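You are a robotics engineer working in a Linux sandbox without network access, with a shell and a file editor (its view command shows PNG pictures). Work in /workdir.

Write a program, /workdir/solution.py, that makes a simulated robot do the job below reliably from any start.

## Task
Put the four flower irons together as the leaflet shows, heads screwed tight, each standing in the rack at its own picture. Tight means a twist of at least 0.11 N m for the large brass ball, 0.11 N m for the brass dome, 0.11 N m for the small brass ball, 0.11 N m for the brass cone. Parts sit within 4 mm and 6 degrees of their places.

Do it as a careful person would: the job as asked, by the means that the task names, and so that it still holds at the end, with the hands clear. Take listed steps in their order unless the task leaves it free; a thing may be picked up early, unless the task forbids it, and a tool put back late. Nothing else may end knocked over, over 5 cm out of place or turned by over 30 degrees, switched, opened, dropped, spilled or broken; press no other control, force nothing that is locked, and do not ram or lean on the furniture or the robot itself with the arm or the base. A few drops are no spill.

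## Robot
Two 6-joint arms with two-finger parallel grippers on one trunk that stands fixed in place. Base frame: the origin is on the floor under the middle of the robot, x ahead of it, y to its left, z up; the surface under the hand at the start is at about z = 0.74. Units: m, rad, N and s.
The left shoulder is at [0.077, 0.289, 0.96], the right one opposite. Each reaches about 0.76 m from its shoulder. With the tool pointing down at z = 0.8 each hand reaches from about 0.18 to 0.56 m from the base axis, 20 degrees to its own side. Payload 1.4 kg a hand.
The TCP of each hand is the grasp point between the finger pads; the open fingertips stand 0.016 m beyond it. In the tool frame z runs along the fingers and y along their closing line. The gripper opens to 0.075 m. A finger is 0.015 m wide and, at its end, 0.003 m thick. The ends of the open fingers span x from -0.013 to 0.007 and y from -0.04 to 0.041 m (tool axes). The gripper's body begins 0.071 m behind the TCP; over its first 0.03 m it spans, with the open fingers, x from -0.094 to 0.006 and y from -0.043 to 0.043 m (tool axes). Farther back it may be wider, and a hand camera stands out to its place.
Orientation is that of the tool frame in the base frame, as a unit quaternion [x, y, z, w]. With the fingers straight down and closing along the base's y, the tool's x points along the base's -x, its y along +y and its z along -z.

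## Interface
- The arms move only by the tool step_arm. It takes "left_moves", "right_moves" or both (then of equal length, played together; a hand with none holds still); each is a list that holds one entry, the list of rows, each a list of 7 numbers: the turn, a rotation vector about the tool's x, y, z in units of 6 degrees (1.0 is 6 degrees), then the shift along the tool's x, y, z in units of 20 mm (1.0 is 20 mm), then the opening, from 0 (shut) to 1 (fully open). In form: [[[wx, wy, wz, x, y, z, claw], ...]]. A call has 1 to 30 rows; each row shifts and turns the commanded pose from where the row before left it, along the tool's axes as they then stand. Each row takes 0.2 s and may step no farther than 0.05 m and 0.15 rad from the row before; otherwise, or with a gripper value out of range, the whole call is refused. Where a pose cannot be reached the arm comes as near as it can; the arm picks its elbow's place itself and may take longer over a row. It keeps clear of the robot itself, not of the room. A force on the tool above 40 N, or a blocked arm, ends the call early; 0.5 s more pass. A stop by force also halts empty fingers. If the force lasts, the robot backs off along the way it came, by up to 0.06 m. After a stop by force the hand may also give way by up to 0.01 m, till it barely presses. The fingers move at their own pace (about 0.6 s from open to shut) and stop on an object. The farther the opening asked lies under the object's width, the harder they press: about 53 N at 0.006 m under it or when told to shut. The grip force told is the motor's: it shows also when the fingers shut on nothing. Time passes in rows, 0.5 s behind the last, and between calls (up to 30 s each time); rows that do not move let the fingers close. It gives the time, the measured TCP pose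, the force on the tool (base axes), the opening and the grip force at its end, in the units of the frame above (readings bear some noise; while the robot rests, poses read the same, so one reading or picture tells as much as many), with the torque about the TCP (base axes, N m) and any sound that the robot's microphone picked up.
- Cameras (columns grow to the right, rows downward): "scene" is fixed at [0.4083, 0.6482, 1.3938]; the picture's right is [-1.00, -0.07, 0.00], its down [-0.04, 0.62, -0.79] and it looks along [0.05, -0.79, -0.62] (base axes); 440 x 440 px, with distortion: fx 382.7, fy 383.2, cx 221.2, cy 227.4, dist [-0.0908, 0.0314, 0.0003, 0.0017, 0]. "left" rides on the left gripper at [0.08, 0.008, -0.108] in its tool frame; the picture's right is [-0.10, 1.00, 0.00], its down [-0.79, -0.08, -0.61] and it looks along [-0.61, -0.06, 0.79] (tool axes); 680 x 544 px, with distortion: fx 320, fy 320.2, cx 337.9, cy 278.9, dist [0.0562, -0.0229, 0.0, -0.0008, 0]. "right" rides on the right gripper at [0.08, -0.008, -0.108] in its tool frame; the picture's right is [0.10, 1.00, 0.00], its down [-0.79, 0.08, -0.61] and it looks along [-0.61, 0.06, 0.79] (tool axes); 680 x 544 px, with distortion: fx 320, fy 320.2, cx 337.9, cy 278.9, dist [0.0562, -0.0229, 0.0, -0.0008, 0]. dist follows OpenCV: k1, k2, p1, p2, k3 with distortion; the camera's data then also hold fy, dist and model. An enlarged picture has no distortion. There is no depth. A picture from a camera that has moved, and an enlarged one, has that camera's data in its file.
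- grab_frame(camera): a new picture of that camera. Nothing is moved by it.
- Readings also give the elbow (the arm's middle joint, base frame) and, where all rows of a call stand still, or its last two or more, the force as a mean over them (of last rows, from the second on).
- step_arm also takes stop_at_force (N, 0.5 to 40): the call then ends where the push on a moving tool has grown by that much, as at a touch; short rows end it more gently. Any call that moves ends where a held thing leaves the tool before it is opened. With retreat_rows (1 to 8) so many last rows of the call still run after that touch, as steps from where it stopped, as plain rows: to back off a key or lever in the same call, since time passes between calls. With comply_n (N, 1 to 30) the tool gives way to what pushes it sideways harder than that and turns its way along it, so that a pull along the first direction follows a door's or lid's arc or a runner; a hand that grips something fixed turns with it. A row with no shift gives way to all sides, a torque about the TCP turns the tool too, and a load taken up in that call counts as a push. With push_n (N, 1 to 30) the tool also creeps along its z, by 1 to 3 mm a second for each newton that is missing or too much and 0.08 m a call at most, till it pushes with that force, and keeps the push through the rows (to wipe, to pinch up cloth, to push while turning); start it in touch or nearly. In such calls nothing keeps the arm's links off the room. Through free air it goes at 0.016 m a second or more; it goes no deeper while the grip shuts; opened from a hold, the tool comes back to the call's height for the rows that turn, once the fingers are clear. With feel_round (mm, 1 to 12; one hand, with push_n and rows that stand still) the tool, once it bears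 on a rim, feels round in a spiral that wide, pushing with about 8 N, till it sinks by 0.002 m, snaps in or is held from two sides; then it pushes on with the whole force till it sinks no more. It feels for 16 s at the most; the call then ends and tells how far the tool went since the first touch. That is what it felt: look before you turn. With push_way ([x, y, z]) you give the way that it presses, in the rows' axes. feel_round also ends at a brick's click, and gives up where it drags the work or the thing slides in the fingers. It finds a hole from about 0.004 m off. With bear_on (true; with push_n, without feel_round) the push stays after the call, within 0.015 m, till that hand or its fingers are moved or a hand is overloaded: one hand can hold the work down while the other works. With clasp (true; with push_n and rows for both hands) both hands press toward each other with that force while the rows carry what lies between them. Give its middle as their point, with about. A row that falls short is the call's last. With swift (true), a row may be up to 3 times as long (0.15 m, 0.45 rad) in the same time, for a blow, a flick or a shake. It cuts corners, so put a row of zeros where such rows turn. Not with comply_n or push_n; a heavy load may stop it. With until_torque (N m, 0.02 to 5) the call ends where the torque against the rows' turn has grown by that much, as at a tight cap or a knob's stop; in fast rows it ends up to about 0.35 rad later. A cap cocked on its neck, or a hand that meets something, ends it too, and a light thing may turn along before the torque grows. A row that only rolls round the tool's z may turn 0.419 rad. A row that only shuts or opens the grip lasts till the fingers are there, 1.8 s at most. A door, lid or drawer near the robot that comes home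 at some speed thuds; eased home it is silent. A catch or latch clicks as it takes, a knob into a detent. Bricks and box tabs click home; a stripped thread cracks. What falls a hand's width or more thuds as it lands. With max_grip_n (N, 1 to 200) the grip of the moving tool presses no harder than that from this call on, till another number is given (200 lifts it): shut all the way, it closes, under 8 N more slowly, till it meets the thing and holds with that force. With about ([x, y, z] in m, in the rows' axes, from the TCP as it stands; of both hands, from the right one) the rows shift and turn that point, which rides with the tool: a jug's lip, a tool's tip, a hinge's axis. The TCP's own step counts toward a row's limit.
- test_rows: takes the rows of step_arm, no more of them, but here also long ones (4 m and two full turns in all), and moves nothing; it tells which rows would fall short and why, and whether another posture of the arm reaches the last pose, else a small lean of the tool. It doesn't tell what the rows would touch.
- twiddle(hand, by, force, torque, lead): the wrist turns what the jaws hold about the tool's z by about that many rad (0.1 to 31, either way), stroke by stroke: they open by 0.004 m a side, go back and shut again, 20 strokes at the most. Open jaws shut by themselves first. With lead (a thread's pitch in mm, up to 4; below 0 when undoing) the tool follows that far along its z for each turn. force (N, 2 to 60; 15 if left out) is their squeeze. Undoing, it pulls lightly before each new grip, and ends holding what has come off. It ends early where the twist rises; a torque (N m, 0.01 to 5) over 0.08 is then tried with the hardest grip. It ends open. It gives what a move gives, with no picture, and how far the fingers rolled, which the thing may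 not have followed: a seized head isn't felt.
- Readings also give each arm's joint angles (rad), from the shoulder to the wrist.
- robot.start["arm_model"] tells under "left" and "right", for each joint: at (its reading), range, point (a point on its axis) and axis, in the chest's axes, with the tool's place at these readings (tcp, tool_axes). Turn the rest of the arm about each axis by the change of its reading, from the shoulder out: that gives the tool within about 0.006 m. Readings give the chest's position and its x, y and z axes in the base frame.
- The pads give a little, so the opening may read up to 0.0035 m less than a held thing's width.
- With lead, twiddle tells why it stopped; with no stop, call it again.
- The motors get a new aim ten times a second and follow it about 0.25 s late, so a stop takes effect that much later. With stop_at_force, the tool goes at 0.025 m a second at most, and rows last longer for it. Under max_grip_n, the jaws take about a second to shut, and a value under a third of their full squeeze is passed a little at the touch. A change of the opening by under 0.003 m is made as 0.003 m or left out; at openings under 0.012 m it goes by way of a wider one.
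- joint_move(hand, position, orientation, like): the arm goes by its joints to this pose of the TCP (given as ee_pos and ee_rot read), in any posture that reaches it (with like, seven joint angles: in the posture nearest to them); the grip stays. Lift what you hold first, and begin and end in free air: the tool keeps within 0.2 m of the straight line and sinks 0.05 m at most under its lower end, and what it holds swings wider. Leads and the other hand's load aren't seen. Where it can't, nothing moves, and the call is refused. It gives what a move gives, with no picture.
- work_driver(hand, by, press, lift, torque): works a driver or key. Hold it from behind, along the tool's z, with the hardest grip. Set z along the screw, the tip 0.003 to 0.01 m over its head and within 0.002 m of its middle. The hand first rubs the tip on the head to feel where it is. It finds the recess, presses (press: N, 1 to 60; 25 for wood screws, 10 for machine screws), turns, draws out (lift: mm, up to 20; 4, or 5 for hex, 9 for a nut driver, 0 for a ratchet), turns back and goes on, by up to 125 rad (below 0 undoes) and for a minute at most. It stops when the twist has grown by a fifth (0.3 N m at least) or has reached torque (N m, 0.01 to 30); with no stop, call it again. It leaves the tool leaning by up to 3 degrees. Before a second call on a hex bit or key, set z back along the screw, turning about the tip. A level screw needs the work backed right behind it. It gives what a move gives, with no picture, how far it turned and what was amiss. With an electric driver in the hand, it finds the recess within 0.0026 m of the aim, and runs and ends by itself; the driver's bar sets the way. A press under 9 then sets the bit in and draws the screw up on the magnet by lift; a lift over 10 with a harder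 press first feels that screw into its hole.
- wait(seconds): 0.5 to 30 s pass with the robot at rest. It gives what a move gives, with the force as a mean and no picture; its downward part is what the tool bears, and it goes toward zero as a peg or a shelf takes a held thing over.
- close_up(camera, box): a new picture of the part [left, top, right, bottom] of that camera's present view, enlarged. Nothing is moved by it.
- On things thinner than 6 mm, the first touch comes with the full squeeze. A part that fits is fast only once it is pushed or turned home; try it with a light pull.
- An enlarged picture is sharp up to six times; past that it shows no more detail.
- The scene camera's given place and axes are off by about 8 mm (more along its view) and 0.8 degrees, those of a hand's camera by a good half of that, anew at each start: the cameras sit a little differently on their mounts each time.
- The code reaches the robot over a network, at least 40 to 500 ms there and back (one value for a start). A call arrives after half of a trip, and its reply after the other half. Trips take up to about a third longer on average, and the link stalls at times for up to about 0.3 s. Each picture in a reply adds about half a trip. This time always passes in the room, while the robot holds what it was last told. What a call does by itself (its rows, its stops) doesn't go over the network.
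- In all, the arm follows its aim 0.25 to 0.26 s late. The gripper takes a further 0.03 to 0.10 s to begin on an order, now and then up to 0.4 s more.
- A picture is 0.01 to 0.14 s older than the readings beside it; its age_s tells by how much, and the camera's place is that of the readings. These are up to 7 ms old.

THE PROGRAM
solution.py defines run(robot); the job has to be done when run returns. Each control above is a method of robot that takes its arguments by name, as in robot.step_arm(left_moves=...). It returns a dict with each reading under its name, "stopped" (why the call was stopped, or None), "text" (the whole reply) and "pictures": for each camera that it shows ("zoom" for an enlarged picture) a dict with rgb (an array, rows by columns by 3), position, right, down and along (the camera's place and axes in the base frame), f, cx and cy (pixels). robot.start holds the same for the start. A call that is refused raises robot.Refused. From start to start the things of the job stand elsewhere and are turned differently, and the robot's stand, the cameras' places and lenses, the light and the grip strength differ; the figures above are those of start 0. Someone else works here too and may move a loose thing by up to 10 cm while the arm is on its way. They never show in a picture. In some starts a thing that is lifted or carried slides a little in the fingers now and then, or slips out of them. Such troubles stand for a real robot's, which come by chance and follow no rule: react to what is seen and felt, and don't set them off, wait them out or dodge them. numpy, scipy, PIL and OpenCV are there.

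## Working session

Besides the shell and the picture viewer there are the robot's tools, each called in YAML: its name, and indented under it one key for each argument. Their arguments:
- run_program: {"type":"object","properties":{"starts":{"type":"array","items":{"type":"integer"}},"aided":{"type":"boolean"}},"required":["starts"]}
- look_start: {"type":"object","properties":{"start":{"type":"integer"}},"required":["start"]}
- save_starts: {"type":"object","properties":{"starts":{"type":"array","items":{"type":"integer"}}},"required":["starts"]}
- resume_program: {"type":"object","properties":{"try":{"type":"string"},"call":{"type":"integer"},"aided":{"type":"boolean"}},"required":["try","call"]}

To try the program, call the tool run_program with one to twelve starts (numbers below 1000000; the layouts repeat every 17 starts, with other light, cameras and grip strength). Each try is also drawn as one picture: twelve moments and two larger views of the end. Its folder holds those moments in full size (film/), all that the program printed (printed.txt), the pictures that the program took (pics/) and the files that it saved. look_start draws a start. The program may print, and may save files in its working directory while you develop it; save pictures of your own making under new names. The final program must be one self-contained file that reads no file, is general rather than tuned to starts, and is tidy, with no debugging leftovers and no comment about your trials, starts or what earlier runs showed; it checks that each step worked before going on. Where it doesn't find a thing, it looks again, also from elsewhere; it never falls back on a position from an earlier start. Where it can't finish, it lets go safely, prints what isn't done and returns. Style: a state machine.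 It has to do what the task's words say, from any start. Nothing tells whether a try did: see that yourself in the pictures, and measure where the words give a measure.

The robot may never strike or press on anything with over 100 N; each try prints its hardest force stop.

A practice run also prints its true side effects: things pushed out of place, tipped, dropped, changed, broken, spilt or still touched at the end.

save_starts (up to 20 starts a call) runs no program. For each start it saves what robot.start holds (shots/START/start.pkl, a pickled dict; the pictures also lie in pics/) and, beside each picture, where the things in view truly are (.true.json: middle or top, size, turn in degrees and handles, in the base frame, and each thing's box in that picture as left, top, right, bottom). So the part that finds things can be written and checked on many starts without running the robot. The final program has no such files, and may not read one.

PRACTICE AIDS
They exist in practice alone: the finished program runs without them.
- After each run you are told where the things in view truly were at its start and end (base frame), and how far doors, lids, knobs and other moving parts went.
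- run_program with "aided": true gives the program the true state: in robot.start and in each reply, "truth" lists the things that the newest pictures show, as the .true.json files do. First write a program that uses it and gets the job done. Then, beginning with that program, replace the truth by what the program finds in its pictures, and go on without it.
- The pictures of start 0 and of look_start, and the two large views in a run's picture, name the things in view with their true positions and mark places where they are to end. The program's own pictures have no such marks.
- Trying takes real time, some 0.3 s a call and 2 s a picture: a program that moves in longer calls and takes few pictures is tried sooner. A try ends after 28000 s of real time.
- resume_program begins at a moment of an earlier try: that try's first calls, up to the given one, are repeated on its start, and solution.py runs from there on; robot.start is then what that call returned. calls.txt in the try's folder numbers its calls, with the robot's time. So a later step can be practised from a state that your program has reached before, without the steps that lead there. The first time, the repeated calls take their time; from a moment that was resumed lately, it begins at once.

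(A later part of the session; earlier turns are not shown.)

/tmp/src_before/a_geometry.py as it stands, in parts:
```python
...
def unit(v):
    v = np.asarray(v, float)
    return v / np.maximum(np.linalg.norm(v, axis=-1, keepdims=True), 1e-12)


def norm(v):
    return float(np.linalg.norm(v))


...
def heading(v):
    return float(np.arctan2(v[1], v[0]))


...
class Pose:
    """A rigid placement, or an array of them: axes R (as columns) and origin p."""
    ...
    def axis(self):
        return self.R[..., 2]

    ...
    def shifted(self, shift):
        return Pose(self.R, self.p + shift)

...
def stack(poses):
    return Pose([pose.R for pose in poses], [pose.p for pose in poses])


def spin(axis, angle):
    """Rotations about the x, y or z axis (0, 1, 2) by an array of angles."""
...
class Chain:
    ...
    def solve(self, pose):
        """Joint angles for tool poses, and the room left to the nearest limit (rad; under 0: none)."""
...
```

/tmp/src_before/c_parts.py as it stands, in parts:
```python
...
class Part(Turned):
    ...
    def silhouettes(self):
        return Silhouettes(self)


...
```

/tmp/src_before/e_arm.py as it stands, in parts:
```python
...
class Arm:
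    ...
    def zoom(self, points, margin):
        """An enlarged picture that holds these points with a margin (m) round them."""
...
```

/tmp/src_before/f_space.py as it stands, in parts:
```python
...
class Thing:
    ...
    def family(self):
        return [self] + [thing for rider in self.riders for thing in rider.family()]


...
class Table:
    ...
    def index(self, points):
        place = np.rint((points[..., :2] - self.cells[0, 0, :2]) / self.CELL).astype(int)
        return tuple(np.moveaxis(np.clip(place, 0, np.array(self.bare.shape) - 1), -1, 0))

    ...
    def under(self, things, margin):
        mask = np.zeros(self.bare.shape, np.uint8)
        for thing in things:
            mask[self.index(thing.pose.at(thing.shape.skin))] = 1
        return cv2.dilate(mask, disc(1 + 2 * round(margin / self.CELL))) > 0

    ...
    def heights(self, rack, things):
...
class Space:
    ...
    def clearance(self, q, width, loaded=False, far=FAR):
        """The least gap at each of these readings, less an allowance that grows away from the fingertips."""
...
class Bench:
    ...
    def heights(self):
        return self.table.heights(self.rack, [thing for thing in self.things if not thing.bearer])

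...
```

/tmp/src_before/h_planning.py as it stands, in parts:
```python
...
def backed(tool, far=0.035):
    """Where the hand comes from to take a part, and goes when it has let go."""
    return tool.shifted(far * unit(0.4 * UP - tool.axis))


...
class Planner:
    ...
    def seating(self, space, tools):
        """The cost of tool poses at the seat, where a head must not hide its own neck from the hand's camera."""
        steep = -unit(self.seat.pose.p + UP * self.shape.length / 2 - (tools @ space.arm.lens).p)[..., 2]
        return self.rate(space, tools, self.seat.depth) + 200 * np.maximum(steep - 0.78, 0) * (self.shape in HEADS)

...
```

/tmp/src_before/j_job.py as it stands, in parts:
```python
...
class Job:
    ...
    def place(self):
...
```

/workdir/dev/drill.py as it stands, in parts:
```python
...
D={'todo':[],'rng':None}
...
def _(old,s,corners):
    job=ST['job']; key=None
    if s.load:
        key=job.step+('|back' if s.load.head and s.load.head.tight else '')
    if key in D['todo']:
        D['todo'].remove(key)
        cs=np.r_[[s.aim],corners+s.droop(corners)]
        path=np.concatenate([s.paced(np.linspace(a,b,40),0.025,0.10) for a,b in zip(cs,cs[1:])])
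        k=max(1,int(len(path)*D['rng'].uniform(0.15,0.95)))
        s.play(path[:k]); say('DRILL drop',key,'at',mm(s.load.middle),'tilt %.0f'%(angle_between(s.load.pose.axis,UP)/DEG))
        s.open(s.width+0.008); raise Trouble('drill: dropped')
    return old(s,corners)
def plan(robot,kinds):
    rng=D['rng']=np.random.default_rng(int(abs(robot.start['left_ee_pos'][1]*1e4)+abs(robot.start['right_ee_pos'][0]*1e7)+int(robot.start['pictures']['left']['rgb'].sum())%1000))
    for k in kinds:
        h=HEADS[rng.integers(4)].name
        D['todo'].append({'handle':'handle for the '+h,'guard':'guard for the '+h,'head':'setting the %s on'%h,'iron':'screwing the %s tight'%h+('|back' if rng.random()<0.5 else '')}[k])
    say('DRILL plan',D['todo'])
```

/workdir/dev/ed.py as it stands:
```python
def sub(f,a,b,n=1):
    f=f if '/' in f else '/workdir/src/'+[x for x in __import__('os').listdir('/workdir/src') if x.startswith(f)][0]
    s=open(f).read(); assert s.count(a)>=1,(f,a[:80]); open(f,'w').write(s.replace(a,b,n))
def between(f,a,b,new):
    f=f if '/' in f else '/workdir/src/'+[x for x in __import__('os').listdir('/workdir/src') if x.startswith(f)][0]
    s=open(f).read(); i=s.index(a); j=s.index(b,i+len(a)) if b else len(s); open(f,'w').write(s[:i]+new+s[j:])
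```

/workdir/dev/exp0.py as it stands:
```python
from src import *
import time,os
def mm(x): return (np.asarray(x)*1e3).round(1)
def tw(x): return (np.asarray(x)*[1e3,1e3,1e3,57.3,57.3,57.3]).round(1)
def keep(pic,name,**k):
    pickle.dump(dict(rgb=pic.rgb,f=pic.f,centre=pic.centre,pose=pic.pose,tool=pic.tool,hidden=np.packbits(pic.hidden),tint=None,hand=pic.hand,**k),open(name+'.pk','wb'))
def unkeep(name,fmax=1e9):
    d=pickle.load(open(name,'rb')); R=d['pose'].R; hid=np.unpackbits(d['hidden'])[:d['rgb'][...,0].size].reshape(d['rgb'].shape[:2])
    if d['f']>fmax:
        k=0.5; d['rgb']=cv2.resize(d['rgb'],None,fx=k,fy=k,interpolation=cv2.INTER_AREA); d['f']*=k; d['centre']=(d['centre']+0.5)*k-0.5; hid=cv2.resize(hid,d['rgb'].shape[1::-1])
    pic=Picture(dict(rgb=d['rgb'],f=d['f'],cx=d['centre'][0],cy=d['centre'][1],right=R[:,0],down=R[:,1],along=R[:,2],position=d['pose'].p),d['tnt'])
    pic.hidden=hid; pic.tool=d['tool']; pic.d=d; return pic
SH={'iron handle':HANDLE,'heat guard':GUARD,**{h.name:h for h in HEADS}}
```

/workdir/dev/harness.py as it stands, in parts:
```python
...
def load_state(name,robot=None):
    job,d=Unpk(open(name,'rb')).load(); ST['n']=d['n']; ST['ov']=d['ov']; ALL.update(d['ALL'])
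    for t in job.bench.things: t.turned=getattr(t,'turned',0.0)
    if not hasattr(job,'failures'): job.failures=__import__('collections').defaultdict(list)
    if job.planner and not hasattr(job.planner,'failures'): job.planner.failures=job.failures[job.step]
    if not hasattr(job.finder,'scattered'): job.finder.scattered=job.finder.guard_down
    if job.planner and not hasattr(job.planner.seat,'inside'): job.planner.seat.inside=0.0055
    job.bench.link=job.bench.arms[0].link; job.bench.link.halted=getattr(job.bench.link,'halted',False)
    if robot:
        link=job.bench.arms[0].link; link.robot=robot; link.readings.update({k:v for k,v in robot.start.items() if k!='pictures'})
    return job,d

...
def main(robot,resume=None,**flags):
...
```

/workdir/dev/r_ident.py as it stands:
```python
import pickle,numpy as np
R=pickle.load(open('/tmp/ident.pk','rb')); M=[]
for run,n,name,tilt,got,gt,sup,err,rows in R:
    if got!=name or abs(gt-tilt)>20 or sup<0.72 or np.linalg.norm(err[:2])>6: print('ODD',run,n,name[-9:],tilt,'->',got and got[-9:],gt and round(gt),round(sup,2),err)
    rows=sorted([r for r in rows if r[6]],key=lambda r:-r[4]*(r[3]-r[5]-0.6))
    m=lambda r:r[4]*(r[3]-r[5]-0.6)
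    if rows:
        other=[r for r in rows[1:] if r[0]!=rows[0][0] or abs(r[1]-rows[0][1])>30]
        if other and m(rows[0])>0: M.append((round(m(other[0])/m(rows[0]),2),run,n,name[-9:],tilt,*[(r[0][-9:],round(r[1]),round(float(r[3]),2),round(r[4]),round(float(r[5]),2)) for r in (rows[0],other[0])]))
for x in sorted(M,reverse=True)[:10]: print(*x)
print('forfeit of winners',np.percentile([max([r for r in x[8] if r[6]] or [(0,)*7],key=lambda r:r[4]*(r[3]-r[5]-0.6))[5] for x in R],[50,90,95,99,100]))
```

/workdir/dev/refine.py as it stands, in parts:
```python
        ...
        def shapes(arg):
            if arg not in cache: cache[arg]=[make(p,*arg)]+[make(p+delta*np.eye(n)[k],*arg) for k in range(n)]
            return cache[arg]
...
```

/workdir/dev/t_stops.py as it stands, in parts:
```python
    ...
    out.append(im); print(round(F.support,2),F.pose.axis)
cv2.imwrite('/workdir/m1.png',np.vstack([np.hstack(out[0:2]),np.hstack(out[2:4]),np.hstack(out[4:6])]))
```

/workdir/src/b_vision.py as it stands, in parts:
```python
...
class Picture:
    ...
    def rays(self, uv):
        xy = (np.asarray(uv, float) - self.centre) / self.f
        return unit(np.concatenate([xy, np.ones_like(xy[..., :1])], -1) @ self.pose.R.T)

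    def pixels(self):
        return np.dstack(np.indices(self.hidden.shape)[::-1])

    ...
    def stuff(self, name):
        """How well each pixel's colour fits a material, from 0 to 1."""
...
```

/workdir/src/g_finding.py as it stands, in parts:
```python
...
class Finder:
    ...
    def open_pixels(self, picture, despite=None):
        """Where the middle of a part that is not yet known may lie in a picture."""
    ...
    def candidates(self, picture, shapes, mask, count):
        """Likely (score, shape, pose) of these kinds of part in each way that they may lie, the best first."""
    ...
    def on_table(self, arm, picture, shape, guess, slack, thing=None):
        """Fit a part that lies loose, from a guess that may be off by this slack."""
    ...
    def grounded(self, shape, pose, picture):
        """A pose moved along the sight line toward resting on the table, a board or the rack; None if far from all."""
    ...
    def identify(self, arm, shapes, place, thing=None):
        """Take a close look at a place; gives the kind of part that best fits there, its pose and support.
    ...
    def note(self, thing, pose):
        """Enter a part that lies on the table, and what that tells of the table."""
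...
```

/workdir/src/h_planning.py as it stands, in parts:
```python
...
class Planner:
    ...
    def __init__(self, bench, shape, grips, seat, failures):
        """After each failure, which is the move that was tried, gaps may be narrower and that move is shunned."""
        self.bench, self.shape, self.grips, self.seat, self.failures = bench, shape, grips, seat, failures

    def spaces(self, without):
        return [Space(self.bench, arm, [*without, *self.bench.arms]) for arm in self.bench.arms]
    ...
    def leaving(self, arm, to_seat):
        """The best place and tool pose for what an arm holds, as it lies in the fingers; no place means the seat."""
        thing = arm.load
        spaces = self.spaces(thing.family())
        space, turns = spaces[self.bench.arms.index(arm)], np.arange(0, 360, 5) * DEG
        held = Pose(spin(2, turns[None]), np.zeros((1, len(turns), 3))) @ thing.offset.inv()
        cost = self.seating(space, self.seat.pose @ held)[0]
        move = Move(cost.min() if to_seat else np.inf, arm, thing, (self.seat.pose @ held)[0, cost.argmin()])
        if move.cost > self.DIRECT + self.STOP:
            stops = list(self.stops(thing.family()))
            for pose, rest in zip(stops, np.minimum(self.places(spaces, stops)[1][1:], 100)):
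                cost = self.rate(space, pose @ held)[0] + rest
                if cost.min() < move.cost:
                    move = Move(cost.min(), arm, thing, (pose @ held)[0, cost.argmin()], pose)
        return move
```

```bash
cd /workdir && cat > /tmp/e4.py <<'EOF'
import sys; sys.path.insert(0,'/workdir/dev')
from ed import *
between('g','    def identify(','    def note(','''    def identify(self, arm, shapes, place, thing=None):
        """Take a close look at a place; gives the kind of part that best fits there, its pose and support.

        A new part gets no support if it could be of another kind: largely hidden, or a lying head that hides its neck.
        """
        picture = arm.zoom(place[None], 0.6 * max(shape.length for shape in shapes) + 0.012)
        way = place - picture.pose.p
        mask = picture.rays(picture.pixels()) @ unit(way) > np.cos(0.016 / norm(way))
        mask &= self.open_pixels(picture, thing) & (picture.stuff(shapes[0].material) > 0.3)
        guesses = self.candidates(picture, shapes, mask, 1 if len(shapes) > 1 else 2)
        if thing:
            guesses.insert(0, (guesses[0][0] if guesses else 1, thing.shape, thing.pose))
        best, most = (None, None, 0), -np.inf
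        for score, shape, guess in guesses[:6]:
            if score > max(0.7 * guesses[0][0], 0.3):
                found = self.on_table(arm, picture, shape, guess, 2 * MM, thing)
                pose = self.grounded(shape, found.pose, picture)
                if pose and found.support and self.merit(picture, shape, found) > most:
                    neckless = shape in HEADS and pose.axis[2] < 0.85 and pose.axis @ unit(way) < -0.85
                    plain = found.seen > 0.3 if thing else found.seen > 0.7 and not neckless
                    best, most = (shape, pose, found.support * plain), self.merit(picture, shape, found)
        return best

    @staticmethod
    def merit(picture, shape, found):
        """How much a fit explains beyond chance; the glints on brass bear out much by chance."""
        forfeit = shape.silhouettes.score(picture, found.pose.at([shape.middle]), found.pose.axis[None])[1][0]
        return found.size * (found.support - forfeit - (0.7 if shape in HEADS else 0.4))

''')
EOF
python3 /tmp/e4.py && cd dev && sed -i 's/-0\.6)/-0.7)/g' r_ident.py && cat >> r_ident.py <<'EOF'
print('support',np.percentile([x[6] for x in R if x[6]],[0,1,5,10,50]))
EOF
OMP_NUM_THREADS=1 timeout 570 python3 t_ident.py && python3 r_ident.py | grep -v "ODD.* 0.0 "; python3 r_ident.py | grep "ODD.* 0.0 " | cut -c1-60
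```

```text
26 228
ODD 036_start26 48 rass ball 72 -> None None 0 None
ODD 039_start53 597 rass cone 110 -> rass cone 111 0.94 [-6.4 -1.5  1.5]
0.99 035_start23 339 rass ball 73 ('rass ball', 75, 1.0, 132, 0.0) ('rass dome', 58, 1.0, 131, 0.0)
0.99 033_start23 492 rass ball 73 ('rass dome', 57, 1.0, 129, 0.0) ('rass ball', 72, 1.0, 128, 0.0)
0.98 034_start23 346 rass ball 73 ('rass ball', 74, 1.0, 130, 0.0) ('rass dome', 57, 1.0, 127, 0.0)
0.92 035_start18 482 rass ball 73 ('rass dome', 61, 1.0, 128, 0.0) ('rass ball', 73, 0.99, 121, 0.0)
0.89 034_start21 349 rass ball 73 ('rass dome', 59, 1.0, 137, 0.0) ('rass ball', 75, 1.0, 122, 0.0)
0.84 035_start18 456 rass ball 73 ('rass dome', 74, 0.99, 125, 0.0) ('rass ball', 77, 0.96, 119, 0.0)
0.76 036_start18 49 rass dome 0 ('rass dome', 0, 0.96, 137, 0.0) ('rass dome', 52, 0.92, 123, 0.0)
0.75 035_start18 408 rass ball 73 ('rass dome', 75, 0.99, 126, 0.0) ('rass dome', 120, 0.84, 200, 0.0)
0.74 036_start18 368 rass ball 73 ('rass dome', 67, 0.98, 133, 0.0) ('rass dome', 120, 0.84, 203, 0.0)
0.74 035_start32 64 rass dome 0 ('rass dome', 1, 0.91, 117, 0.0) ('rass dome', 155, 0.81, 173, 0.0)
forfeit of winners [0.         0.         0.03571429 0.28571429 0.35714286]
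support [0.78388677 0.82254197 0.8511469  0.8622523  0.95926478]
ODD 033_start23 492 rass ball 73 -> rass dome 57 0.0 [-7.2 -
ODD 034_start21 349 rass ball 73 -> rass dome 59 0.0 [-4.5  
ODD 034_start23 346 rass ball 73 -> rass ball 74 0.0 [-2.4 -
ODD 035_start18 371 rass ball 73 -> rass dome 68 0.0 [-4.3 -
ODD 035_start18 377 rass ball 73 -> rass dome 69 0.0 [-2.3 -
ODD 035_start18 399 rass ball 73 -> rass dome 68 0.0 [-4.3 -
ODD 035_start18 402 rass ball 73 -> rass dome 61 0.0 [-3.7 -
ODD 035_start18 408 rass ball 73 -> rass dome 75 0.0 [-2.9 -
ODD 035_start18 428 rass ball 73 -> rass dome 67 0.0 [ -8.9 
ODD 035_start18 434 rass ball 73 -> rass dome 66 0.0 [-4.3 -
ODD 035_start18 456 rass ball 73 -> rass dome 74 0.0 [-2.1 -
ODD 035_start18 462 rass ball 73 -> rass dome 67 0.0 [-4.4 -
ODD 035_start18 482 rass ball 73 -> rass dome 61 0.0 [-3.2 -
ODD 035_start18 488 rass ball 73 -> rass dome 68 0.0 [-2.1 -
ODD 035_start23 339 rass ball 73 -> rass ball 75 0.0 [-1.7 -
ODD 035_start29 1103 rass cone 90 -> rass cone 90 0.0 [0.7 0
ODD 035_start32 54 rass dome 0 -> rass dome 1 0.0 [ 2.7  0.9
ODD 036_start18 368 rass ball 73 -> rass dome 67 0.0 [-5.1 -
ODD 036_start23 360 rass ball 73 -> rass dome 71 0.0 [-6.1 -
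ODD 036_start26 49 rass dome 0 -> rass dome 0 0.0 [-1.2 -1. 
ODD 036_start31 49 rass ball 73 -> rass ball 74 0.0 [-1.2 -1
ODD 039_start52 53 rass ball 73 -> rass ball 73 0.0 [ 0.6 -3
ODD 039_start52 447 rass ball 73 -> rass dome 73 0.0 [-2.8 -
ODD 039_start53 573 rass ball 72 -> rass ball 72 0.0 [-0.9  
ODD 039_start54 63 rass ball 72 -> rass ball 73 0.0 [-0.5  1
ODD 039_start54 64 rass ball 72 -> rass ball 73 0.0 [-0.5  1
```

```bash
cd /workdir && cat > /tmp/e5.py <<'EOF'
import sys; sys.path.insert(0,'/workdir/dev')
from ed import *
sub('h','''self.failures = bench, shape, grips, seat, failures
''','''self.failures = bench, shape, grips, seat, failures
        self.earlier = len(failures)
''')
sub('h','''        """The best place and tool pose for what an arm holds, as it lies in the fingers; no place means the seat."""
''','''        """The best place and tool pose for what an arm holds, as it lies in the fingers; no place means the seat.

        A single part that has failed twice at the seat is rather put down, to be looked at and taken anew.
        """
''')
sub('h','''        cost = self.seating(space, self.seat.pose @ held)[0]
''','''        cost = self.seating(space, self.seat.pose @ held)[0]
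        cost += 0 if thing.riders else 9 * (len(self.failures) - self.earlier)
''')
sub('/workdir/dev/harness.py','''    if not hasattr(job.finder,'scattered')''','''    if job.planner and not hasattr(job.planner,'earlier'): job.planner.earlier=0
    if not hasattr(job.finder,'scattered')''')
sub('/workdir/dev/drill.py',"k=max(1,int(len(path)*D['rng'].uniform(0.15,0.95)))","k=max(1,int(len(path)*min(1,D['rng'].uniform(0.15,1.3))))")
EOF
python3 /tmp/e5.py && cat > solution.py <<'EOF'
import sys; sys.path.insert(0,'/workdir/dev')
from drill import *
def run(robot):
    N=[0]
    def stop(s,n):
        N[0]+=n=='recover'
        return N[0]>=11 or s.setbacks[s.step]>=6
    rack=[t for t in robot.start['truth'] if t['name']=='iron rack'][0]['centre']
    if abs(rack[0]-0.546)>0.002 or abs(rack[1]-0.019)>0.002: plan(robot,['handle','guard','guard','head','head'])
    main(robot,stop=stop)
EOF
cp solution.py dev/sol_drill.py
```

```text
(no output)
```

run_program:
  starts: [39,59,60,61,62,63]
  aided: true

```text
start 39: the program ran to its end; ended at 2507 s after 1295 calls; force stops 0; side effects: none; picture: runs/043_start39/film.png
truly, at the start (base frame, m): iron rack middle [0.546, 0.019, 0.764], turned -96.0 degrees; iron handle middle [0.379, 0.261, 0.757], turned -90.0 degrees; heat guard middle [0.322, -0.009, 0.757], turned -101.0 degrees; iron handle middle [0.379, 0.206, 0.757], turned -90.0 degrees; heat guard middle [0.306, -0.152, 0.757], turned -71.0 degrees; iron handle middle [0.379, 0.154, 0.757], turned -90.0 degrees; heat guard middle [0.328, -0.265, 0.757], turned 95.0 degrees; iron handle middle [0.379, 0.099, 0.757], turned -90.0 degrees; heat guard middle [0.264, -0.038, 0.757], turned 162.0 degrees; large brass ball middle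 [0.393, 0.008, 0.754], turned -175.0 degrees; brass dome middle [0.299, -0.096, 0.755], turned 32.0 degrees; small brass ball middle [0.41, -0.18, 0.757], turned -146.0 degrees; brass cone middle [0.586, -0.216, 0.749], turned 179.0 degrees; peg board middle [0.409, -0.163, 0.748], turned -94.0 degrees; handle rest middle [0.358, 0.18, 0.745], turned -90.0 degrees; stem sleeve middle [0.314, 0.4, 0.759], turned -90.0 degrees
truly, at the end (base frame, m): iron rack middle [0.546, 0.019, 0.764], turned -96.0 degrees; iron handle middle [0.534, -0.085, 0.822], turned -132.0 degrees; heat guard middle [0.558, 0.124, 0.869], turned -67.0 degrees; iron handle middle [0.541, -0.015, 0.822], turned -117.0 degrees; heat guard middle [0.55, 0.053, 0.869], turned -10.0 degrees; iron handle middle [0.549, 0.053, 0.822], turned -111.0 degrees; heat guard middle [0.534, -0.086, 0.869], turned 58.0 degrees; iron handle middle [0.557, 0.123, 0.822], turned -146.0 degrees; heat guard middle [0.542, -0.016, 0.869], turned -132.0 degrees; large brass ball middle [0.557, 0.123, 0.907], turned 164.0 degrees; brass dome middle [0.549, 0.053, 0.901], turned 58.0 degrees; small brass ball middle [0.541, -0.015, 0.901], turned -164.0 degrees; brass cone middle [0.534, -0.085, 0.907], turned 140.0 degrees; stem sleeve middle [0.314, 0.4, 0.759], turned -90.0 degrees; leaf sprig middle [0.393, 0.455, 0.746], turned -90.0 degrees; handle rest middle [0.358, 0.179, 0.745], turned -90.0 degrees
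setting the brass cone on: the left camera finds no view
setting the brass cone on: the left camera finds no view
All four irons stand in the rack.

start 59: the program ran to its end; ended at 2465 s after 1506 calls; force stops 0; side effects: none; picture: runs/043_start59/film.png
truly, at the start (base frame, m): iron rack middle [0.611, -0.019, 0.764], turned -87.0 degrees; iron handle middle [0.461, 0.261, 0.757], turned -95.0 degrees; heat guard middle [0.459, -0.007, 0.757], turned 133.0 degrees; iron handle middle [0.456, 0.206, 0.757], turned -95.0 degrees; heat guard middle [0.515, -0.039, 0.757], turned 21.0 degrees; iron handle middle [0.451, 0.154, 0.757], turned -95.0 degrees; heat guard middle [0.41, -0.387, 0.757], turned -4.0 degrees; iron handle middle [0.446, 0.099, 0.757], turned -95.0 degrees; heat guard middle [0.382, 0.036, 0.757], turned -134.0 degrees; large brass ball middle [0.559, -0.234, 0.754], turned 66.0 degrees; brass dome middle [0.362, -0.155, 0.755], turned -145.0 degrees; small brass ball middle [0.312, -0.09, 0.749], turned -129.0 degrees; brass cone middle [0.377, -0.265, 0.749], turned 121.0 degrees; flower heart middle [0.364, 0.4, 0.756], turned -90.0 degrees; peg board middle [0.468, -0.21, 0.748], turned -90.0 degrees; calyx middle [0.364, 0.45, 0.754], turned -90.0 degrees
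truly, at the end (base frame, m): iron rack middle [0.611, -0.019, 0.764], turned -87.0 degrees; iron handle middle [0.613, -0.054, 0.822], turned -114.0 degrees; heat guard middle [0.605, 0.086, 0.869], turned 139.0 degrees; iron handle middle [0.617, -0.123, 0.822], turned -146.0 degrees; heat guard middle [0.609, 0.016, 0.869], turned 24.0 degrees; iron handle middle [0.608, 0.016, 0.822], turned -124.0 degrees; heat guard middle [0.614, -0.055, 0.869], turned 49.0 degrees; iron handle middle [0.604, 0.085, 0.822], turned -52.0 degrees; heat guard middle [0.617, -0.124, 0.869], turned 90.0 degrees; large brass ball middle [0.604, 0.085, 0.907], turned -156.0 degrees; brass dome middle [0.608, 0.016, 0.901], turned -41.0 degrees; small brass ball middle [0.613, -0.054, 0.901], turned -138.0 degrees; brass cone middle [0.617, -0.123, 0.907], turned 130.0 degrees; flower heart middle [0.364, 0.4, 0.756], turned -90.0 degrees; calyx middle [0.364, 0.45, 0.754], turned -90.0 degrees; stem sleeve middle [0.364, 0.5, 0.759], turned -90.0 degrees
handle for the large brass ball: drill: dropped
guard for the brass dome: drill: dropped
guard for the small brass ball: drill: dropped
setting the brass dome on: drill: dropped
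setting the brass cone on: drill: dropped
All four irons stand in the rack.

start 60: the program ran to its end; ended at 1739 s after 1105 calls; force stops 0; side effects: none; picture: runs/043_start60/film.png
truly, at the start (base frame, m): iron rack middle [0.54, -0.058, 0.764], turned -83.0 degrees; iron handle middle [0.424, 0.179, 0.757], turned -121.0 degrees; heat guard middle [0.341, -0.344, 0.757], turned -139.0 degrees; iron handle middle [0.395, 0.131, 0.757], turned -121.0 degrees; heat guard middle [0.421, -0.063, 0.757], turned 87.0 degrees; iron handle middle [0.369, 0.087, 0.757], turned -121.0 degrees; heat guard middle [0.355, -0.044, 0.757], turned -84.0 degrees; iron handle middle [0.34, 0.04, 0.757], turned -121.0 degrees; heat guard middle [0.476, -0.434, 0.757], turned 118.0 degrees; large brass ball middle [0.346, -0.102, 0.754], turned 156.0 degrees; brass dome middle [0.484, -0.353, 0.755], turned -16.0 degrees; small brass ball middle [0.252, -0.21, 0.748], turned 93.0 degrees; brass cone middle [0.338, -0.178, 0.749], turned -85.0 degrees; handle rest middle [0.364, 0.12, 0.745], turned -121.0 degrees; peg board middle [0.418, -0.26, 0.748], turned -90.0 degrees; stem sleeve middle [0.314, 0.3, 0.759], turned -90.0 degrees
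truly, at the end (base frame, m): iron rack middle [0.54, -0.058, 0.764], turned -83.0 degrees; iron handle middle [0.545, -0.092, 0.822], turned -118.0 degrees; heat guard middle [0.554, -0.163, 0.869], turned -57.0 degrees; iron handle middle [0.554, -0.163, 0.822], turned -134.0 degrees; heat guard middle [0.545, -0.092, 0.869], turned -32.0 degrees; iron handle middle [0.528, 0.046, 0.822], turned -85.0 degrees; heat guard middle [0.528, 0.047, 0.869], turned -99.0 degrees; iron handle middle [0.535, -0.024, 0.822], turned 172.0 degrees; heat guard middle [0.536, -0.023, 0.869], turned 143.0 degrees; large brass ball middle [0.528, 0.046, 0.907], turned 171.0 degrees; brass dome middle [0.535, -0.024, 0.901], turned 4.0 degrees; small brass ball middle [0.551, -0.067, 0.797], turned 169.0 degrees; brass cone middle [0.338, -0.178, 0.749], turned -85.0 degrees; flower heart middle [0.314, 0.35, 0.756], turned -90.0 degrees; stem sleeve middle [0.314, 0.3, 0.759], turned -90.0 degrees; calyx middle [0.314, 0.4, 0.754], turned -90.0 degrees
handle for the brass cone: drill: dropped
handle for the brass dome: the fingers do not get round the handle
guard for the large brass ball: drill: dropped
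guard for the brass cone: drill: dropped
setting the brass dome on: drill: dropped
setting the small brass ball on: drill: dropped
setting the small brass ball on: no grip brings the small brass ball to its seat
setting the small brass ball on: no grip brings the small brass ball to its seat
setting the small brass ball on: no grip brings the small brass ball to its seat
setting the small brass ball on: no grip brings the small brass ball to its seat
setting the small brass ball on: no grip brings the small brass ball to its seat

start 61: the program ran to its end; ended at 2587 s after 1684 calls; force stops 0; side effects: none; picture: runs/043_start61/film.png
truly, at the start (base frame, m): iron rack middle [0.55, -0.058, 0.764], turned -96.0 degrees; iron handle middle [0.376, 0.209, 0.757], turned -97.0 degrees; heat guard middle [0.418, -0.433, 0.757], turned -117.0 degrees; iron handle middle [0.369, 0.154, 0.757], turned -97.0 degrees; heat guard middle [0.411, -0.096, 0.757], turned 143.0 degrees; iron handle middle [0.362, 0.102, 0.757], turned -97.0 degrees; heat guard middle [0.284, -0.105, 0.757], turned -171.0 degrees; iron handle middle [0.355, 0.048, 0.757], turned -97.0 degrees; heat guard middle [0.314, -0.41, 0.757], turned 114.0 degrees; large brass ball middle [0.591, -0.327, 0.754], turned 5.0 degrees; brass dome middle [0.544, -0.431, 0.755], turned -133.0 degrees; small brass ball middle [0.329, -0.358, 0.749], turned -111.0 degrees; brass cone middle [0.339, -0.113, 0.749], turned 112.0 degrees; handle rest middle [0.345, 0.131, 0.745], turned -97.0 degrees; peg board middle [0.418, -0.26, 0.748], turned -90.0 degrees; stem sleeve middle [0.314, 0.3, 0.759], turned -90.0 degrees
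truly, at the end (base frame, m): iron rack middle [0.55, -0.058, 0.764], turned -96.0 degrees; iron handle middle [0.538, -0.162, 0.822], turned -133.0 degrees; heat guard middle [0.554, -0.024, 0.869], turned -93.0 degrees; iron handle middle [0.546, -0.092, 0.822], turned 139.0 degrees; heat guard middle [0.539, -0.162, 0.869], turned -44.0 degrees; iron handle middle [0.562, 0.047, 0.822], turned -134.0 degrees; heat guard middle [0.562, 0.046, 0.869], turned -104.0 degrees; iron handle middle [0.554, -0.024, 0.822], turned -116.0 degrees; heat guard middle [0.554, -0.102, 0.901], turned -170.0 degrees; large brass ball middle [0.591, -0.327, 0.754], turned 5.0 degrees; brass dome middle [0.544, -0.431, 0.755], turned -133.0 degrees; small brass ball middle [0.329, -0.358, 0.749], turned -111.0 degrees; brass cone middle [0.339, -0.113, 0.749], turned 112.0 degrees; flower heart middle [0.314, 0.35, 0.756], turned -90.0 degrees; calyx middle [0.314, 0.4, 0.754], turned -90.0 degrees; stem sleeve middle [0.314, 0.3, 0.759], turned -90.0 degrees
handle for the small brass ball: drill: dropped
guard for the large brass ball: the guard is no longer where it lay
guard for the large brass ball: drill: dropped
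guard for the small brass ball: drill: dropped
guard for the small brass ball: no grip brings the guard to its seat
guard for the small brass ball: the part is not to be found
guard for the small brass ball: the part is not to be found
guard for the small brass ball: the guard is no longer where it lay
guard for the small brass ball: the part is not to be found

start 62: the program ran to its end; ended at 2661 s after 1398 calls; force stops 0; side effects: none; picture: runs/043_start62/film.png
truly, at the start (base frame, m): iron rack middle [0.564, 0.031, 0.764], turned -88.0 degrees; iron handle middle [0.374, 0.336, 0.757], turned -90.0 degrees; heat guard middle [0.462, 0.071, 0.757], turned -179.0 degrees; iron handle middle [0.374, 0.281, 0.757], turned -90.0 degrees; heat guard middle [0.488, -0.162, 0.757], turned -28.0 degrees; iron handle middle [0.373, 0.229, 0.757], turned -90.0 degrees; heat guard middle [0.251, -0.013, 0.757], turned -73.0 degrees; iron handle middle [0.373, 0.174, 0.757], turned -90.0 degrees; heat guard middle [0.298, 0.091, 0.757], turned 116.0 degrees; large brass ball middle [0.516, -0.352, 0.754], turned -4.0 degrees; brass dome middle [0.588, -0.299, 0.755], turned 108.0 degrees; small brass ball middle [0.453, 0.119, 0.749], turned -99.0 degrees; brass cone middle [0.508, -0.234, 0.749], turned -147.0 degrees; peg board middle [0.418, -0.11, 0.748], turned -90.0 degrees; handle rest middle [0.352, 0.255, 0.745], turned -90.0 degrees; stem sleeve middle [0.314, 0.45, 0.759], turned -90.0 degrees
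truly, at the end (base frame, m): iron rack middle [0.564, 0.031, 0.764], turned -88.0 degrees; iron handle middle [0.568, -0.075, 0.822], turned -136.0 degrees; heat guard middle [0.561, 0.136, 0.869], turned -178.0 degrees; iron handle middle [0.563, 0.066, 0.822], turned -87.0 degrees; heat guard middle [0.563, 0.065, 0.869], turned -8.0 degrees; iron handle middle [0.56, 0.136, 0.822], turned 60.0 degrees; heat guard middle [0.567, -0.005, 0.869], turned -129.0 degrees; iron handle middle [0.566, -0.004, 0.822], turned -117.0 degrees; heat guard middle [0.568, -0.074, 0.869], turned -80.0 degrees; large brass ball middle [0.56, 0.136, 0.907], turned -114.0 degrees; brass dome middle [0.563, 0.066, 0.901], turned 144.0 degrees; small brass ball middle [0.566, -0.004, 0.901], turned 147.0 degrees; brass cone middle [0.568, -0.074, 0.907], turned -110.0 degrees; stem sleeve middle [0.314, 0.45, 0.759], turned -90.0 degrees; flower heart middle [0.314, 0.5, 0.756], turned -90.0 degrees; handle rest middle [0.352, 0.254, 0.745], turned -90.0 degrees
handle for the large brass ball: drill: dropped
guard for the brass cone: drill: dropped
guard for the brass cone: drill: dropped
setting the large brass ball on: drill: dropped
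setting the small brass ball on: drill: dropped
setting the brass cone on: the right hand cannot reach there
All four irons stand in the rack.

start 63: the program ran to its end; ended at 2959 s after 1706 calls; force stops 0; side effects: none; picture: runs/043_start63/film.png
truly, at the start (base frame, m): iron rack middle [0.58, -0.155, 0.764], turned -90.0 degrees; iron handle middle [0.403, 0.227, 0.757], turned -93.0 degrees; heat guard middle [0.402, -0.241, 0.757], turned 133.0 degrees; iron handle middle [0.4, 0.172, 0.757], turned -93.0 degrees; heat guard middle [0.389, -0.446, 0.757], turned 40.0 degrees; iron handle middle [0.397, 0.121, 0.757], turned -93.0 degrees; heat guard middle [0.48, -0.081, 0.757], turned -106.0 degrees; iron handle middle [0.394, 0.066, 0.757], turned -93.0 degrees; heat guard middle [0.382, -0.17, 0.757], turned 0.0 degrees; large brass ball middle [0.374, -0.016, 0.754], turned -136.0 degrees; brass dome middle [0.319, -0.018, 0.755], turned 73.0 degrees; small brass ball middle [0.522, 0.071, 0.749], turned -159.0 degrees; brass cone middle [0.483, -0.214, 0.758], turned -104.0 degrees; handle rest middle [0.378, 0.148, 0.745], turned -93.0 degrees; peg board middle [0.467, -0.236, 0.748], turned -89.0 degrees; stem sleeve middle [0.364, 0.35, 0.759], turned -90.0 degrees
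truly, at the end (base frame, m): iron rack middle [0.58, -0.155, 0.764], turned -90.0 degrees; iron handle middle [0.58, -0.26, 0.822], turned -170.0 degrees; heat guard middle [0.581, -0.259, 0.869], turned 87.0 degrees; iron handle middle [0.58, -0.19, 0.822], turned -117.0 degrees; heat guard middle [0.581, -0.12, 0.869], turned 50.0 degrees; iron handle middle [0.581, -0.05, 0.822], turned -68.0 degrees; heat guard middle [0.581, -0.051, 0.869], turned -103.0 degrees; iron handle middle [0.58, -0.12, 0.822], turned -140.0 degrees; heat guard middle [0.58, -0.19, 0.869], turned -13.0 degrees; large brass ball middle [0.581, -0.05, 0.907], turned -170.0 degrees; brass dome middle [0.58, -0.12, 0.901], turned 30.0 degrees; small brass ball middle [0.58, -0.19, 0.901], turned 143.0 degrees; brass cone middle [0.58, -0.26, 0.907], turned -180.0 degrees; stem sleeve middle [0.364, 0.35, 0.759], turned -90.0 degrees; flower heart middle [0.364, 0.4, 0.756], turned -90.0 degrees; calyx middle [0.364, 0.45, 0.754], turned -90.0 degrees
handle for the brass cone: there is no place for the handle
handle for the brass dome: drill: dropped
handle for the brass dome: the handle is no longer where it lay
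handle for the brass dome: the handle is no longer where it lay
guard for the brass dome: drill: dropped
guard for the brass dome: drill: dropped
setting the large brass ball on: drill: dropped
setting the brass cone on: drill: dropped
All four irons stand in the rack.
```

```bash
cd /workdir && for r in 39 62 63; do echo == $r; grep -n "TROUBLE" runs/043_start$r/log.txt | grep -v drill | cut -c1-220; done; echo; awk '/plan setting the brass cone on/{f=1} f' runs/043_start39/log.txt | grep "plan\|leaving\|TROUBLE\|in hand\|STATE\|sweep" | cut -c1-200 | head -50
```

```text
== 39
1494:1002 1947.6 TROUBLE the left camera finds no view [('place', 167), ('mount', 124), ('watch', 67), ('go_look', 273)]
1556:1036 2000.8 TROUBLE the left camera finds no view [('place', 167), ('mount', 124), ('watch', 67), ('go_look', 273)]
== 62
1994:1175 2254.0 TROUBLE the right hand cannot reach there [('place', 167), ('mount', 127), ('release', 41), ('glide', 148), ('follow', 139), ('readings_for', 134)]
== 63
144: 113  188.8 TROUBLE there is no place for the handle [('place', 162)]
1213: 419  611.5 TROUBLE the handle is no longer where it lay [('pick', 141)]
1501: 492  725.4 TROUBLE the handle is no longer where it lay [('pick', 141)]

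 988 1916.4   plan setting the brass cone on right cost 7.7 brass cone mid [ 588.7 -206.5  748.6] tilt 109 head -180 tool [ 588.2 -206.5  757.9] tilt 29 az 0 place None
 988 1916.4 STATE pick | setting the brass cone on | real 2130
 990 1921.4    sweep r 1 to [ 572.9 -213.4  791.3] miss [ 2.7  6.9 -0.7  0.3 -0.2  0.7]
 999 1935.6    in hand foot [-17.4   0.6  11.4] slant 79.2 side -2.0
 999 1935.6 STATE place | setting the brass cone on | real 2142
 999 1935.6   leaving right cost 3.2 brass cone mid [ 590.7 -206.9  772.1] tilt 110 head -178 tool [530.2 -69.6 909.2] tilt 79 az -45 place None
1001 1947.6    sweep r 3 to [529.6 -75.  930.6] miss [ 0.6  5.5  2.1 -0.3 -0.5  0.3]
1002 1947.6    in hand foot [-17.4   0.6  11.4] slant 79.2 side -2.1
1002 1947.6 TROUBLE the left camera finds no view [('place', 167), ('mount', 124), ('watch', 67), ('go_look', 273)]
1002 1947.6 STATE recover | setting the brass cone on | real 2151
1004 1950.7 STATE inspect | setting the brass cone on | real 2153
1005 1956.1    sweep l 1 to [ 576.2  112.  1022.6] miss [-3.2  0.5 -1.3 -0.3 -0.3 -1.2]
1007 1960.4    sweep l 1 to [615.9 207.1 900.2] miss [-0.9  6.4  5.3 -0.2 -1.   0.1]
1009 1963.3    sweep l 1 to [606.1 230.9 925.5] miss [-1.9  5.3 -1.2 -0.4  0.1 -0.4]
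1011 1966.5    sweep l 1 to [520.9 202.5 984.5] miss [-3.3  2.5  3.2 -0.5 -0.9 -0.2]
1015 1971.3    sweep l 1 to [433.  186.  907.3] miss [-3.   4.5  1.1 -0.2 -0.8 -0.5]
1017 1976.3    sweep l 2 to [508.6 106.1 995.8] miss [-2.3  6.8  0.1 -0.2 -0.8 -0.5]
1020 1980.4    sweep l 1 to [605.9 182.  962.5] miss [-2.4  2.6 -1.   0.2 -0.4 -0.9]
1024 1985.1    sweep l 1 to [572.9  85.9 989.7] miss [-6.5  0.   4.6 -0.2 -1.1 -1. ]
1026 1987.9    sweep l 1 to [ 540.6   87.3 1029.1] miss [-4.5  2.1  5.9 -0.3 -0.8 -0.7]
1028 1990.7    sweep l 1 to [532.2 124.5 987.8] miss [-0.4  5.8 -2.1  0.1 -0.1 -0.1]
1031 1994.5    sweep l 1 to [523.  125.2 998.2] miss [-2.7  6.6  0.1 -0.4 -0.1 -0.2]
1033 1994.5 STATE place | setting the brass cone on | real 2197
1033 1994.5   leaving right cost 15.2 brass cone mid [535.9 -80.1 933. ] tilt 0 head -46 tool [530.2 -69.6 909.2] tilt 79 az -45 place None
1034 1999.6    sweep l 1 to [293.9 351.9 992.7] miss [-4.   8.1 -2.7 -0.1 -0.2 -0. ]
1035 2000.8    sweep r 1 to [530.8 -74.  931.3] miss [-0.6  4.4  1.4 -0.5 -0.2  0.3]
1036 2000.8    in hand foot [-17.3   0.6  11.4] slant 79.1 side -2.0
1036 2000.8 TROUBLE the left camera finds no view [('place', 167), ('mount', 124), ('watch', 67), ('go_look', 273)]
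1036 2000.8 STATE recover | setting the brass cone on | real 2201
1038 2003.9 STATE inspect | setting the brass cone on | real 2203
1039 2008.5    sweep l 1 to [610.8 166.2 969.2] miss [-1.9  0.4  1.2 -0.1 -0.7 -1. ]
1043 2012.6    sweep l 1 to [472.6 166.8 966.6] miss [-2.4  2.5  1.2 -0.4 -0.8 -0.6]
1049 2018.2    sweep l 1 to [ 500.2  165.1 1002.6] miss [-4.2  2.7  2.4 -0.3 -0.9 -0.6]
1053 2022.4    sweep l 1 to [531.7 167.6 980. ] miss [-1.2  5.3  0.2 -0.1 -0.6 -0.4]
1059 2026.9    sweep l 1 to [572.2 113.7 970.4] miss [-1.4  1.5  1.1 -0.  -0.7 -1.3]
1061 2026.9 STATE place | setting the brass cone on | real 2233
1061 2026.9   leaving right cost 10.5 brass cone mid [536.5 -79.4 933.3] tilt 0 head -82 tool [294.9  42.7 758.6] tilt 6 az 86 place [295.   61.1 749.1]
1062 2047.1    sweep l 2 to [291.8 353.8 990.4] miss [-1.9  6.2 -0.4  0.2 -0.9 -0.2]
1063 2052.5    sweep r 2 to [297.6  37.2 776.8] miss [-2.6  5.6  3.9  0.5 -0.2  0.5]
1064 2052.5    in hand foot [-17.1   0.5  11.1] slant 78.9 side -1.9
1070 2063.7 STATE choose | setting the brass cone on | real 2273
1071 2067.7    sweep r 1 to [ 292.  -361.9  989.1] miss [-1.9  1.9  0.9  0.3  0.2  0.1]
1071 2067.7   plan setting the brass cone on left cost 2.5 brass cone mid [295.8  37.8 752.2] tilt 84 head -90 tool [295.8  41.3 760.7] tilt 4 az 88 place None
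1071 2067.7 STATE pick | setting the brass cone on | real 2275
1073 2073.3    sweep l 1 to [298.3  36.  800.4] miss [-2.7  3.5 -4.8  0.  -0.7 -1.1]
1076 2077.8    sweep l 1 to [298.6  17.4 797.8] miss [-3.2  5.9 -3.6  0.2 -0.6 -0.9]
1083 2090.5    in hand foot [18.3  0.   7.2] slant 90.1 side 0.3
1083 2090.5 STATE place | setting the brass cone on | real 2290
1083 2090.5   leaving left cost 0.5 brass cone mid [293.9  35.1 775.2] tilt 111 head -93 tool [529.8 -71.1 908.3] tilt 90 az -35 place None
1085 2099.7    sweep l 3 to [532.6 -75.4 932.2] miss [-2.8  4.3 -0.4 -0.6 -0.6 -0.5]
```

```bash
cd /workdir && grep -B22 -A26 "no place for" runs/043_start63/log.txt | grep -v "sup 0.00\|check_seat" | cut -c1-200; echo; grep -B16 -A3 "cannot reach" runs/043_start62/log.txt | cut -c1-200; grep "plan setting the brass cone\|leaving.*cone" runs/043_start62/log.txt | cut -c1-200
```

```text
 105  175.1 CHECK guard mid [ 393.1 -442.5  756.3] tilt 0 head 148 err [ 1.8 -1.7 -0.7] true tilt 0 yaw 40.0
 105  175.1 STATE choose | set up | real 154
 105  175.1   plan handle for the brass cone left cost 8.8 handle mid [400.3 231.6 758.7] tilt 90 head -3 tool [426.2 230.5 768.9] tilt 8 az 177 place None
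 105  175.1 STATE pick | handle for the brass cone | real 155
 105  175.1  > approach
 107  180.1    sweep l 1 to [428.5 233.9 805.6] miss [ 1.3 -3.6 -1.8  0.2  0.   0.2]
 107  180.1  > find_again
 108  180.1     fit#69 l handle sup 0.96 seen 0.82 [-1.2 -0.9 -0.   0.1  1.5 -0.1]
 108  180.1     fit#70 l handle sup 0.96 seen 0.82 [2.4 0.6 3.3 0.1 1.6 2.4]
 108  180.1     fit#71 l handle sup 0.96 seen 0.83 [-12.6  -0.1   3.    0.2   1.8   2.4]
 108  180.1  > grasp
 109  183.5     glide l want [ -3.2  -4.4 -37.7   0.2   1.5   0.1] miss [ 0.3 -0.7 -1.3 -0.1 -0.1  0. ] F [0.  0.4 0.6]
 110  184.5     nudge l want [ 0.3 -0.7 -1.3 -0.1 -0.1  0. ] got [-0.1 -0.4 -0.4 -0.  -0.   0. ] F [0.4 0.9 0.8]
 110  184.5    settle l [ 0.3 -0.7 -1.3 -0.1 -0.1  0. ] -> [ 0.4 -0.3 -0.9 -0.1 -0.1  0. ] F [0.4 0.9 0.8] T [ 0.03 -0.01 -0.05] w 37.0
 111  186.0    shut l 40 got 36.8 F [-2.6  0.1  0.6] T [-0.06 -0.06 -0.03] w 21.3
 111  186.0  > lift
 112  188.8     glide l want [ 0.  0. 22.  0.  0.  0.] miss [ 1.5  0.3  0.5  0.1 -0.1 -0.1] F [ 0.   1.3 -1.6]
 112  188.8    settle l [ 1.5  0.3  0.5  0.1 -0.1 -0.1] -> [ 1.5  0.3  0.5  0.1 -0.1 -0.1] F [ 0.   1.3 -1.6] T [-0.02 -0.07 -0.01] w 21.3
 113  188.8     fit#72 l handle sup 0.96 seen 0.69 [-0.4  0.1  2.6 -0.  -0.4 -0.1]
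 113  188.8    in hand foot [93.3  0.2 22.4] slant 81.6 side -0.1
 113  188.8 STATE place | handle for the brass cone | real 164
 113  188.8   leaving left cost inf handle mid [397.5 230.4 780.8] tilt 92 head -3 tool [ 581.2 -262.2  848. ] tilt 82 az 90 place None
 113  188.8 TROUBLE there is no place for the handle [('place', 162)]
 113  188.8 STATE recover | handle for the brass cone | real 165
 113  188.8  > withdraw
 115  192.2    shut l 40 got 36.8 F [-0.6 -0.7 -2.6] T [ 0.   -0.03 -0.06] w 21.3
 115  192.2  > withdraw
 115  192.2 STATE inspect | handle for the brass cone | real 167
 115  192.2  > check_rack
 116  195.2    sweep r 1 to [ 539.3 -221.   923.5] miss [-0.5  1.6 -2.3 -0.1 -0.1  0.3]
 117  195.2     fit#73 r rack sup 0.99 seen 1.00 [-0.3 -0.4 -0.2 -0.   0.   0. ]
 117  195.2 STATE place | handle for the brass cone | real 170
 117  195.2   leaving left cost 15.4 handle mid [397.7 230.4 780.9] tilt 92 head -3 tool [ 575.2 -247.7  848. ] tilt 82 az -45 place None
 117  195.2  > mount
 118  198.5    sweep r 1 to [ 294.  -357.6  986.8] miss [-4.  -2.3  3.2  0.1  0.3 -0. ]
 120  206.8    sweep l 3 to [ 576.9 -248.   911.7] miss [-1.7  0.3 -6.2  0.4  0.1 -0.1]
 121  206.8     fit#74 l handle sup 0.88 seen 0.69 [ 0.7 -0.8  0.5 -0.3 -0.1  0. ]
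 121  206.8    in hand foot [92.6  0.  23.7] slant 81.3 side -0.0
 121  206.8  > watch
 122  210.2    sweep r 1 to [ 560.8 -380.9  860.6] miss [-0.9  2.3 -0.9  0.3 -0.1  0.2]
 122  210.2  > lead_in
 122  210.2  > line_up
 123  210.2     fit#75 l handle sup 0.92 seen 0.70 [-0.1  0.1 -0.1  0.1 -0.   0. ]
 123  210.2    in hand foot [92.7  0.1 23.5] slant 81.4 side -0.1

1169 2247.0     fit#665 r brass cone sup 0.81 seen 0.82 [-0.  -0.5  0.5  1.  -0.   0. ]
1169 2247.0     fit#666 r brass cone sup 0.81 seen 0.81 [-0.  -1.   1.   1.4 -0.   0. ]
1169 2247.0    in hand foot [-19.3   0.5  13. ] slant 79.8 side -1.0
1169 2247.0     fit#667 r guard sup 0.96 seen 0.60 [-0.9 -1.4  0.5  0.3 -0.2  0. ]
1170 2247.0     fit#668 l brass cone sup 0.96 seen 0.72 [0.5 1.6 1.2 0.5 0.4 0. ]
1170 2247.0     fit#669 l guard sup 0.90 seen 0.80 [ 0.6 -0.3  1.3  0.1  0.   0. ]
1170 2247.0   MEASURE [ 0.2 -0.4 -2.1] sd [0.1 0.1 0.1] tilt [0.2 0.4] true mid-axis [0. 0.] z 912.0 tilt 0 base tilt 0
1171 2249.5     nudge r want [-0.2  0.4 -1.4  0.   0.   0. ] got [-0.1 -0.  -0.8 -0.  -0.1 -0. ] F [ 2.9 -0.7 -1.7]
1172 2249.5     fit#670 r brass cone sup 0.79 seen 0.80 [ 0.  -0.4  0.4  0.4 -0.   0. ]
1172 2249.5     fit#671 r brass cone sup 0.79 seen 0.80 [ 0.  -0.3  0.4  0.3 -0.   0. ]
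1172 2249.5    in hand foot [-19.    0.5  12.7] slant 79.4 side -1.1
1172 2249.5     fit#672 r guard sup 0.97 seen 0.60 [-0.9 -1.6 -0.1  0.4 -0.3  0. ]
1173 2249.5     fit#673 l brass cone sup 0.97 seen 0.71 [0.5 1.9 1.  0.2 0.6 0. ]
1173 2249.5     fit#674 l guard sup 0.90 seen 0.83 [ 0.7 -0.4  0.6  0.2  0.1  0. ]
1173 2249.5   MEASURE [ 0.2 -0.4 -2.1] sd [0.1 0.1 0.1] tilt [-0.   0.5] true mid-axis [0. 0.] z 912.0 tilt 0 base tilt 0
1173 2249.5  > release
1175 2254.0 TROUBLE the right hand cannot reach there [('place', 167), ('mount', 127), ('release', 41), ('glide', 148), ('follow', 139), ('readings_for', 134)]
1175 2254.0 STATE recover | setting the brass cone on | real 2383
1175 2254.0  > withdraw
1176 2255.2  > withdraw
1145 2207.2   plan setting the brass cone on right cost 7.8 brass cone mid [ 511.6 -233.7  749. ] tilt 110 head -147 tool [ 511.1 -234.   758.3] tilt 30 az 33 place None
1155 2224.2   leaving right cost 3.8 brass cone mid [ 514.4 -232.1  770. ] tilt 110 head -147 tool [572.  -81.9 910.3] tilt 80 az 92 place None
```

```bash
cd /workdir/dev && cat > t_x.py <<'EOF'
from harness import *
job,d=load_state('/workdir/runs/043_start63/s0113_place.pkl'); b=job.bench; pl=job.planner; arm=job.carrier; thing=arm.load
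stops=list(pl.stops(thing.family())); print(len(stops),[mm(s.at(HANDLE.middle))[:2] for s in stops][::2])
spaces=pl.spaces(thing.family()); space=spaces[b.arms.index(arm)]; turns=np.arange(0,360,5)*DEG
held_=Pose(spin(2,turns[None]),np.zeros((1,len(turns),3)))@thing.offset.inv()
T=(pl.seat.pose@held_)[0]
poses=stack([T,backed(T),T.shifted(UP*(pl.seat.depth+pl.HOVER))]); q,room=arm.errors.solve(poses)
for i in np.flatnonzero(room.min(0)>0): print(round(heading(T[i].axis)/DEG),room[:,i].round(3),[round(1e3*space.clearance(q[k,i][None],w)[0],1) for k,w in((0,.0366),(0,.0226),(1,.0366),(2,.0226))])
im=np.uint8(np.dstack([b.table.bare*120,b.table.proven*120,np.clip(b.heights()*12000,0,255)])); im[b.table.under(b.things,0)]=255
cv2.imwrite('/workdir/m1.png',cv2.resize(im[::-1,::-1],None,fx=3,fy=3,interpolation=0))
EOF
python3 t_x.py
```

```text
10 [array([ 375., -335.]), array([ 375., -335.]), array([ 375., -335.]), array([ 445., -400.]), array([ 445., -400.])]
-60 [0.028 0.385 0.033] [np.float64(-0.1), np.float64(-0.1), np.float64(10.8), np.float64(37.3)]
-55 [0.066 0.434 0.072] [np.float64(-2.8), np.float64(-2.8), np.float64(14.3), np.float64(44.1)]
-50 [0.087 0.46  0.092] [np.float64(-2.8), np.float64(-2.8), np.float64(14.1), np.float64(50.0)]
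-45 [0.088 0.461 0.093] [np.float64(-2.8), np.float64(-2.8), np.float64(14.2), np.float64(50.0)]
-40 [0.07  0.438 0.075] [np.float64(-2.8), np.float64(-2.8), np.float64(14.2), np.float64(50.0)]
-35 [0.033 0.392 0.037] [np.float64(-2.1), np.float64(-2.1), np.float64(14.2), np.float64(50.0)]
```

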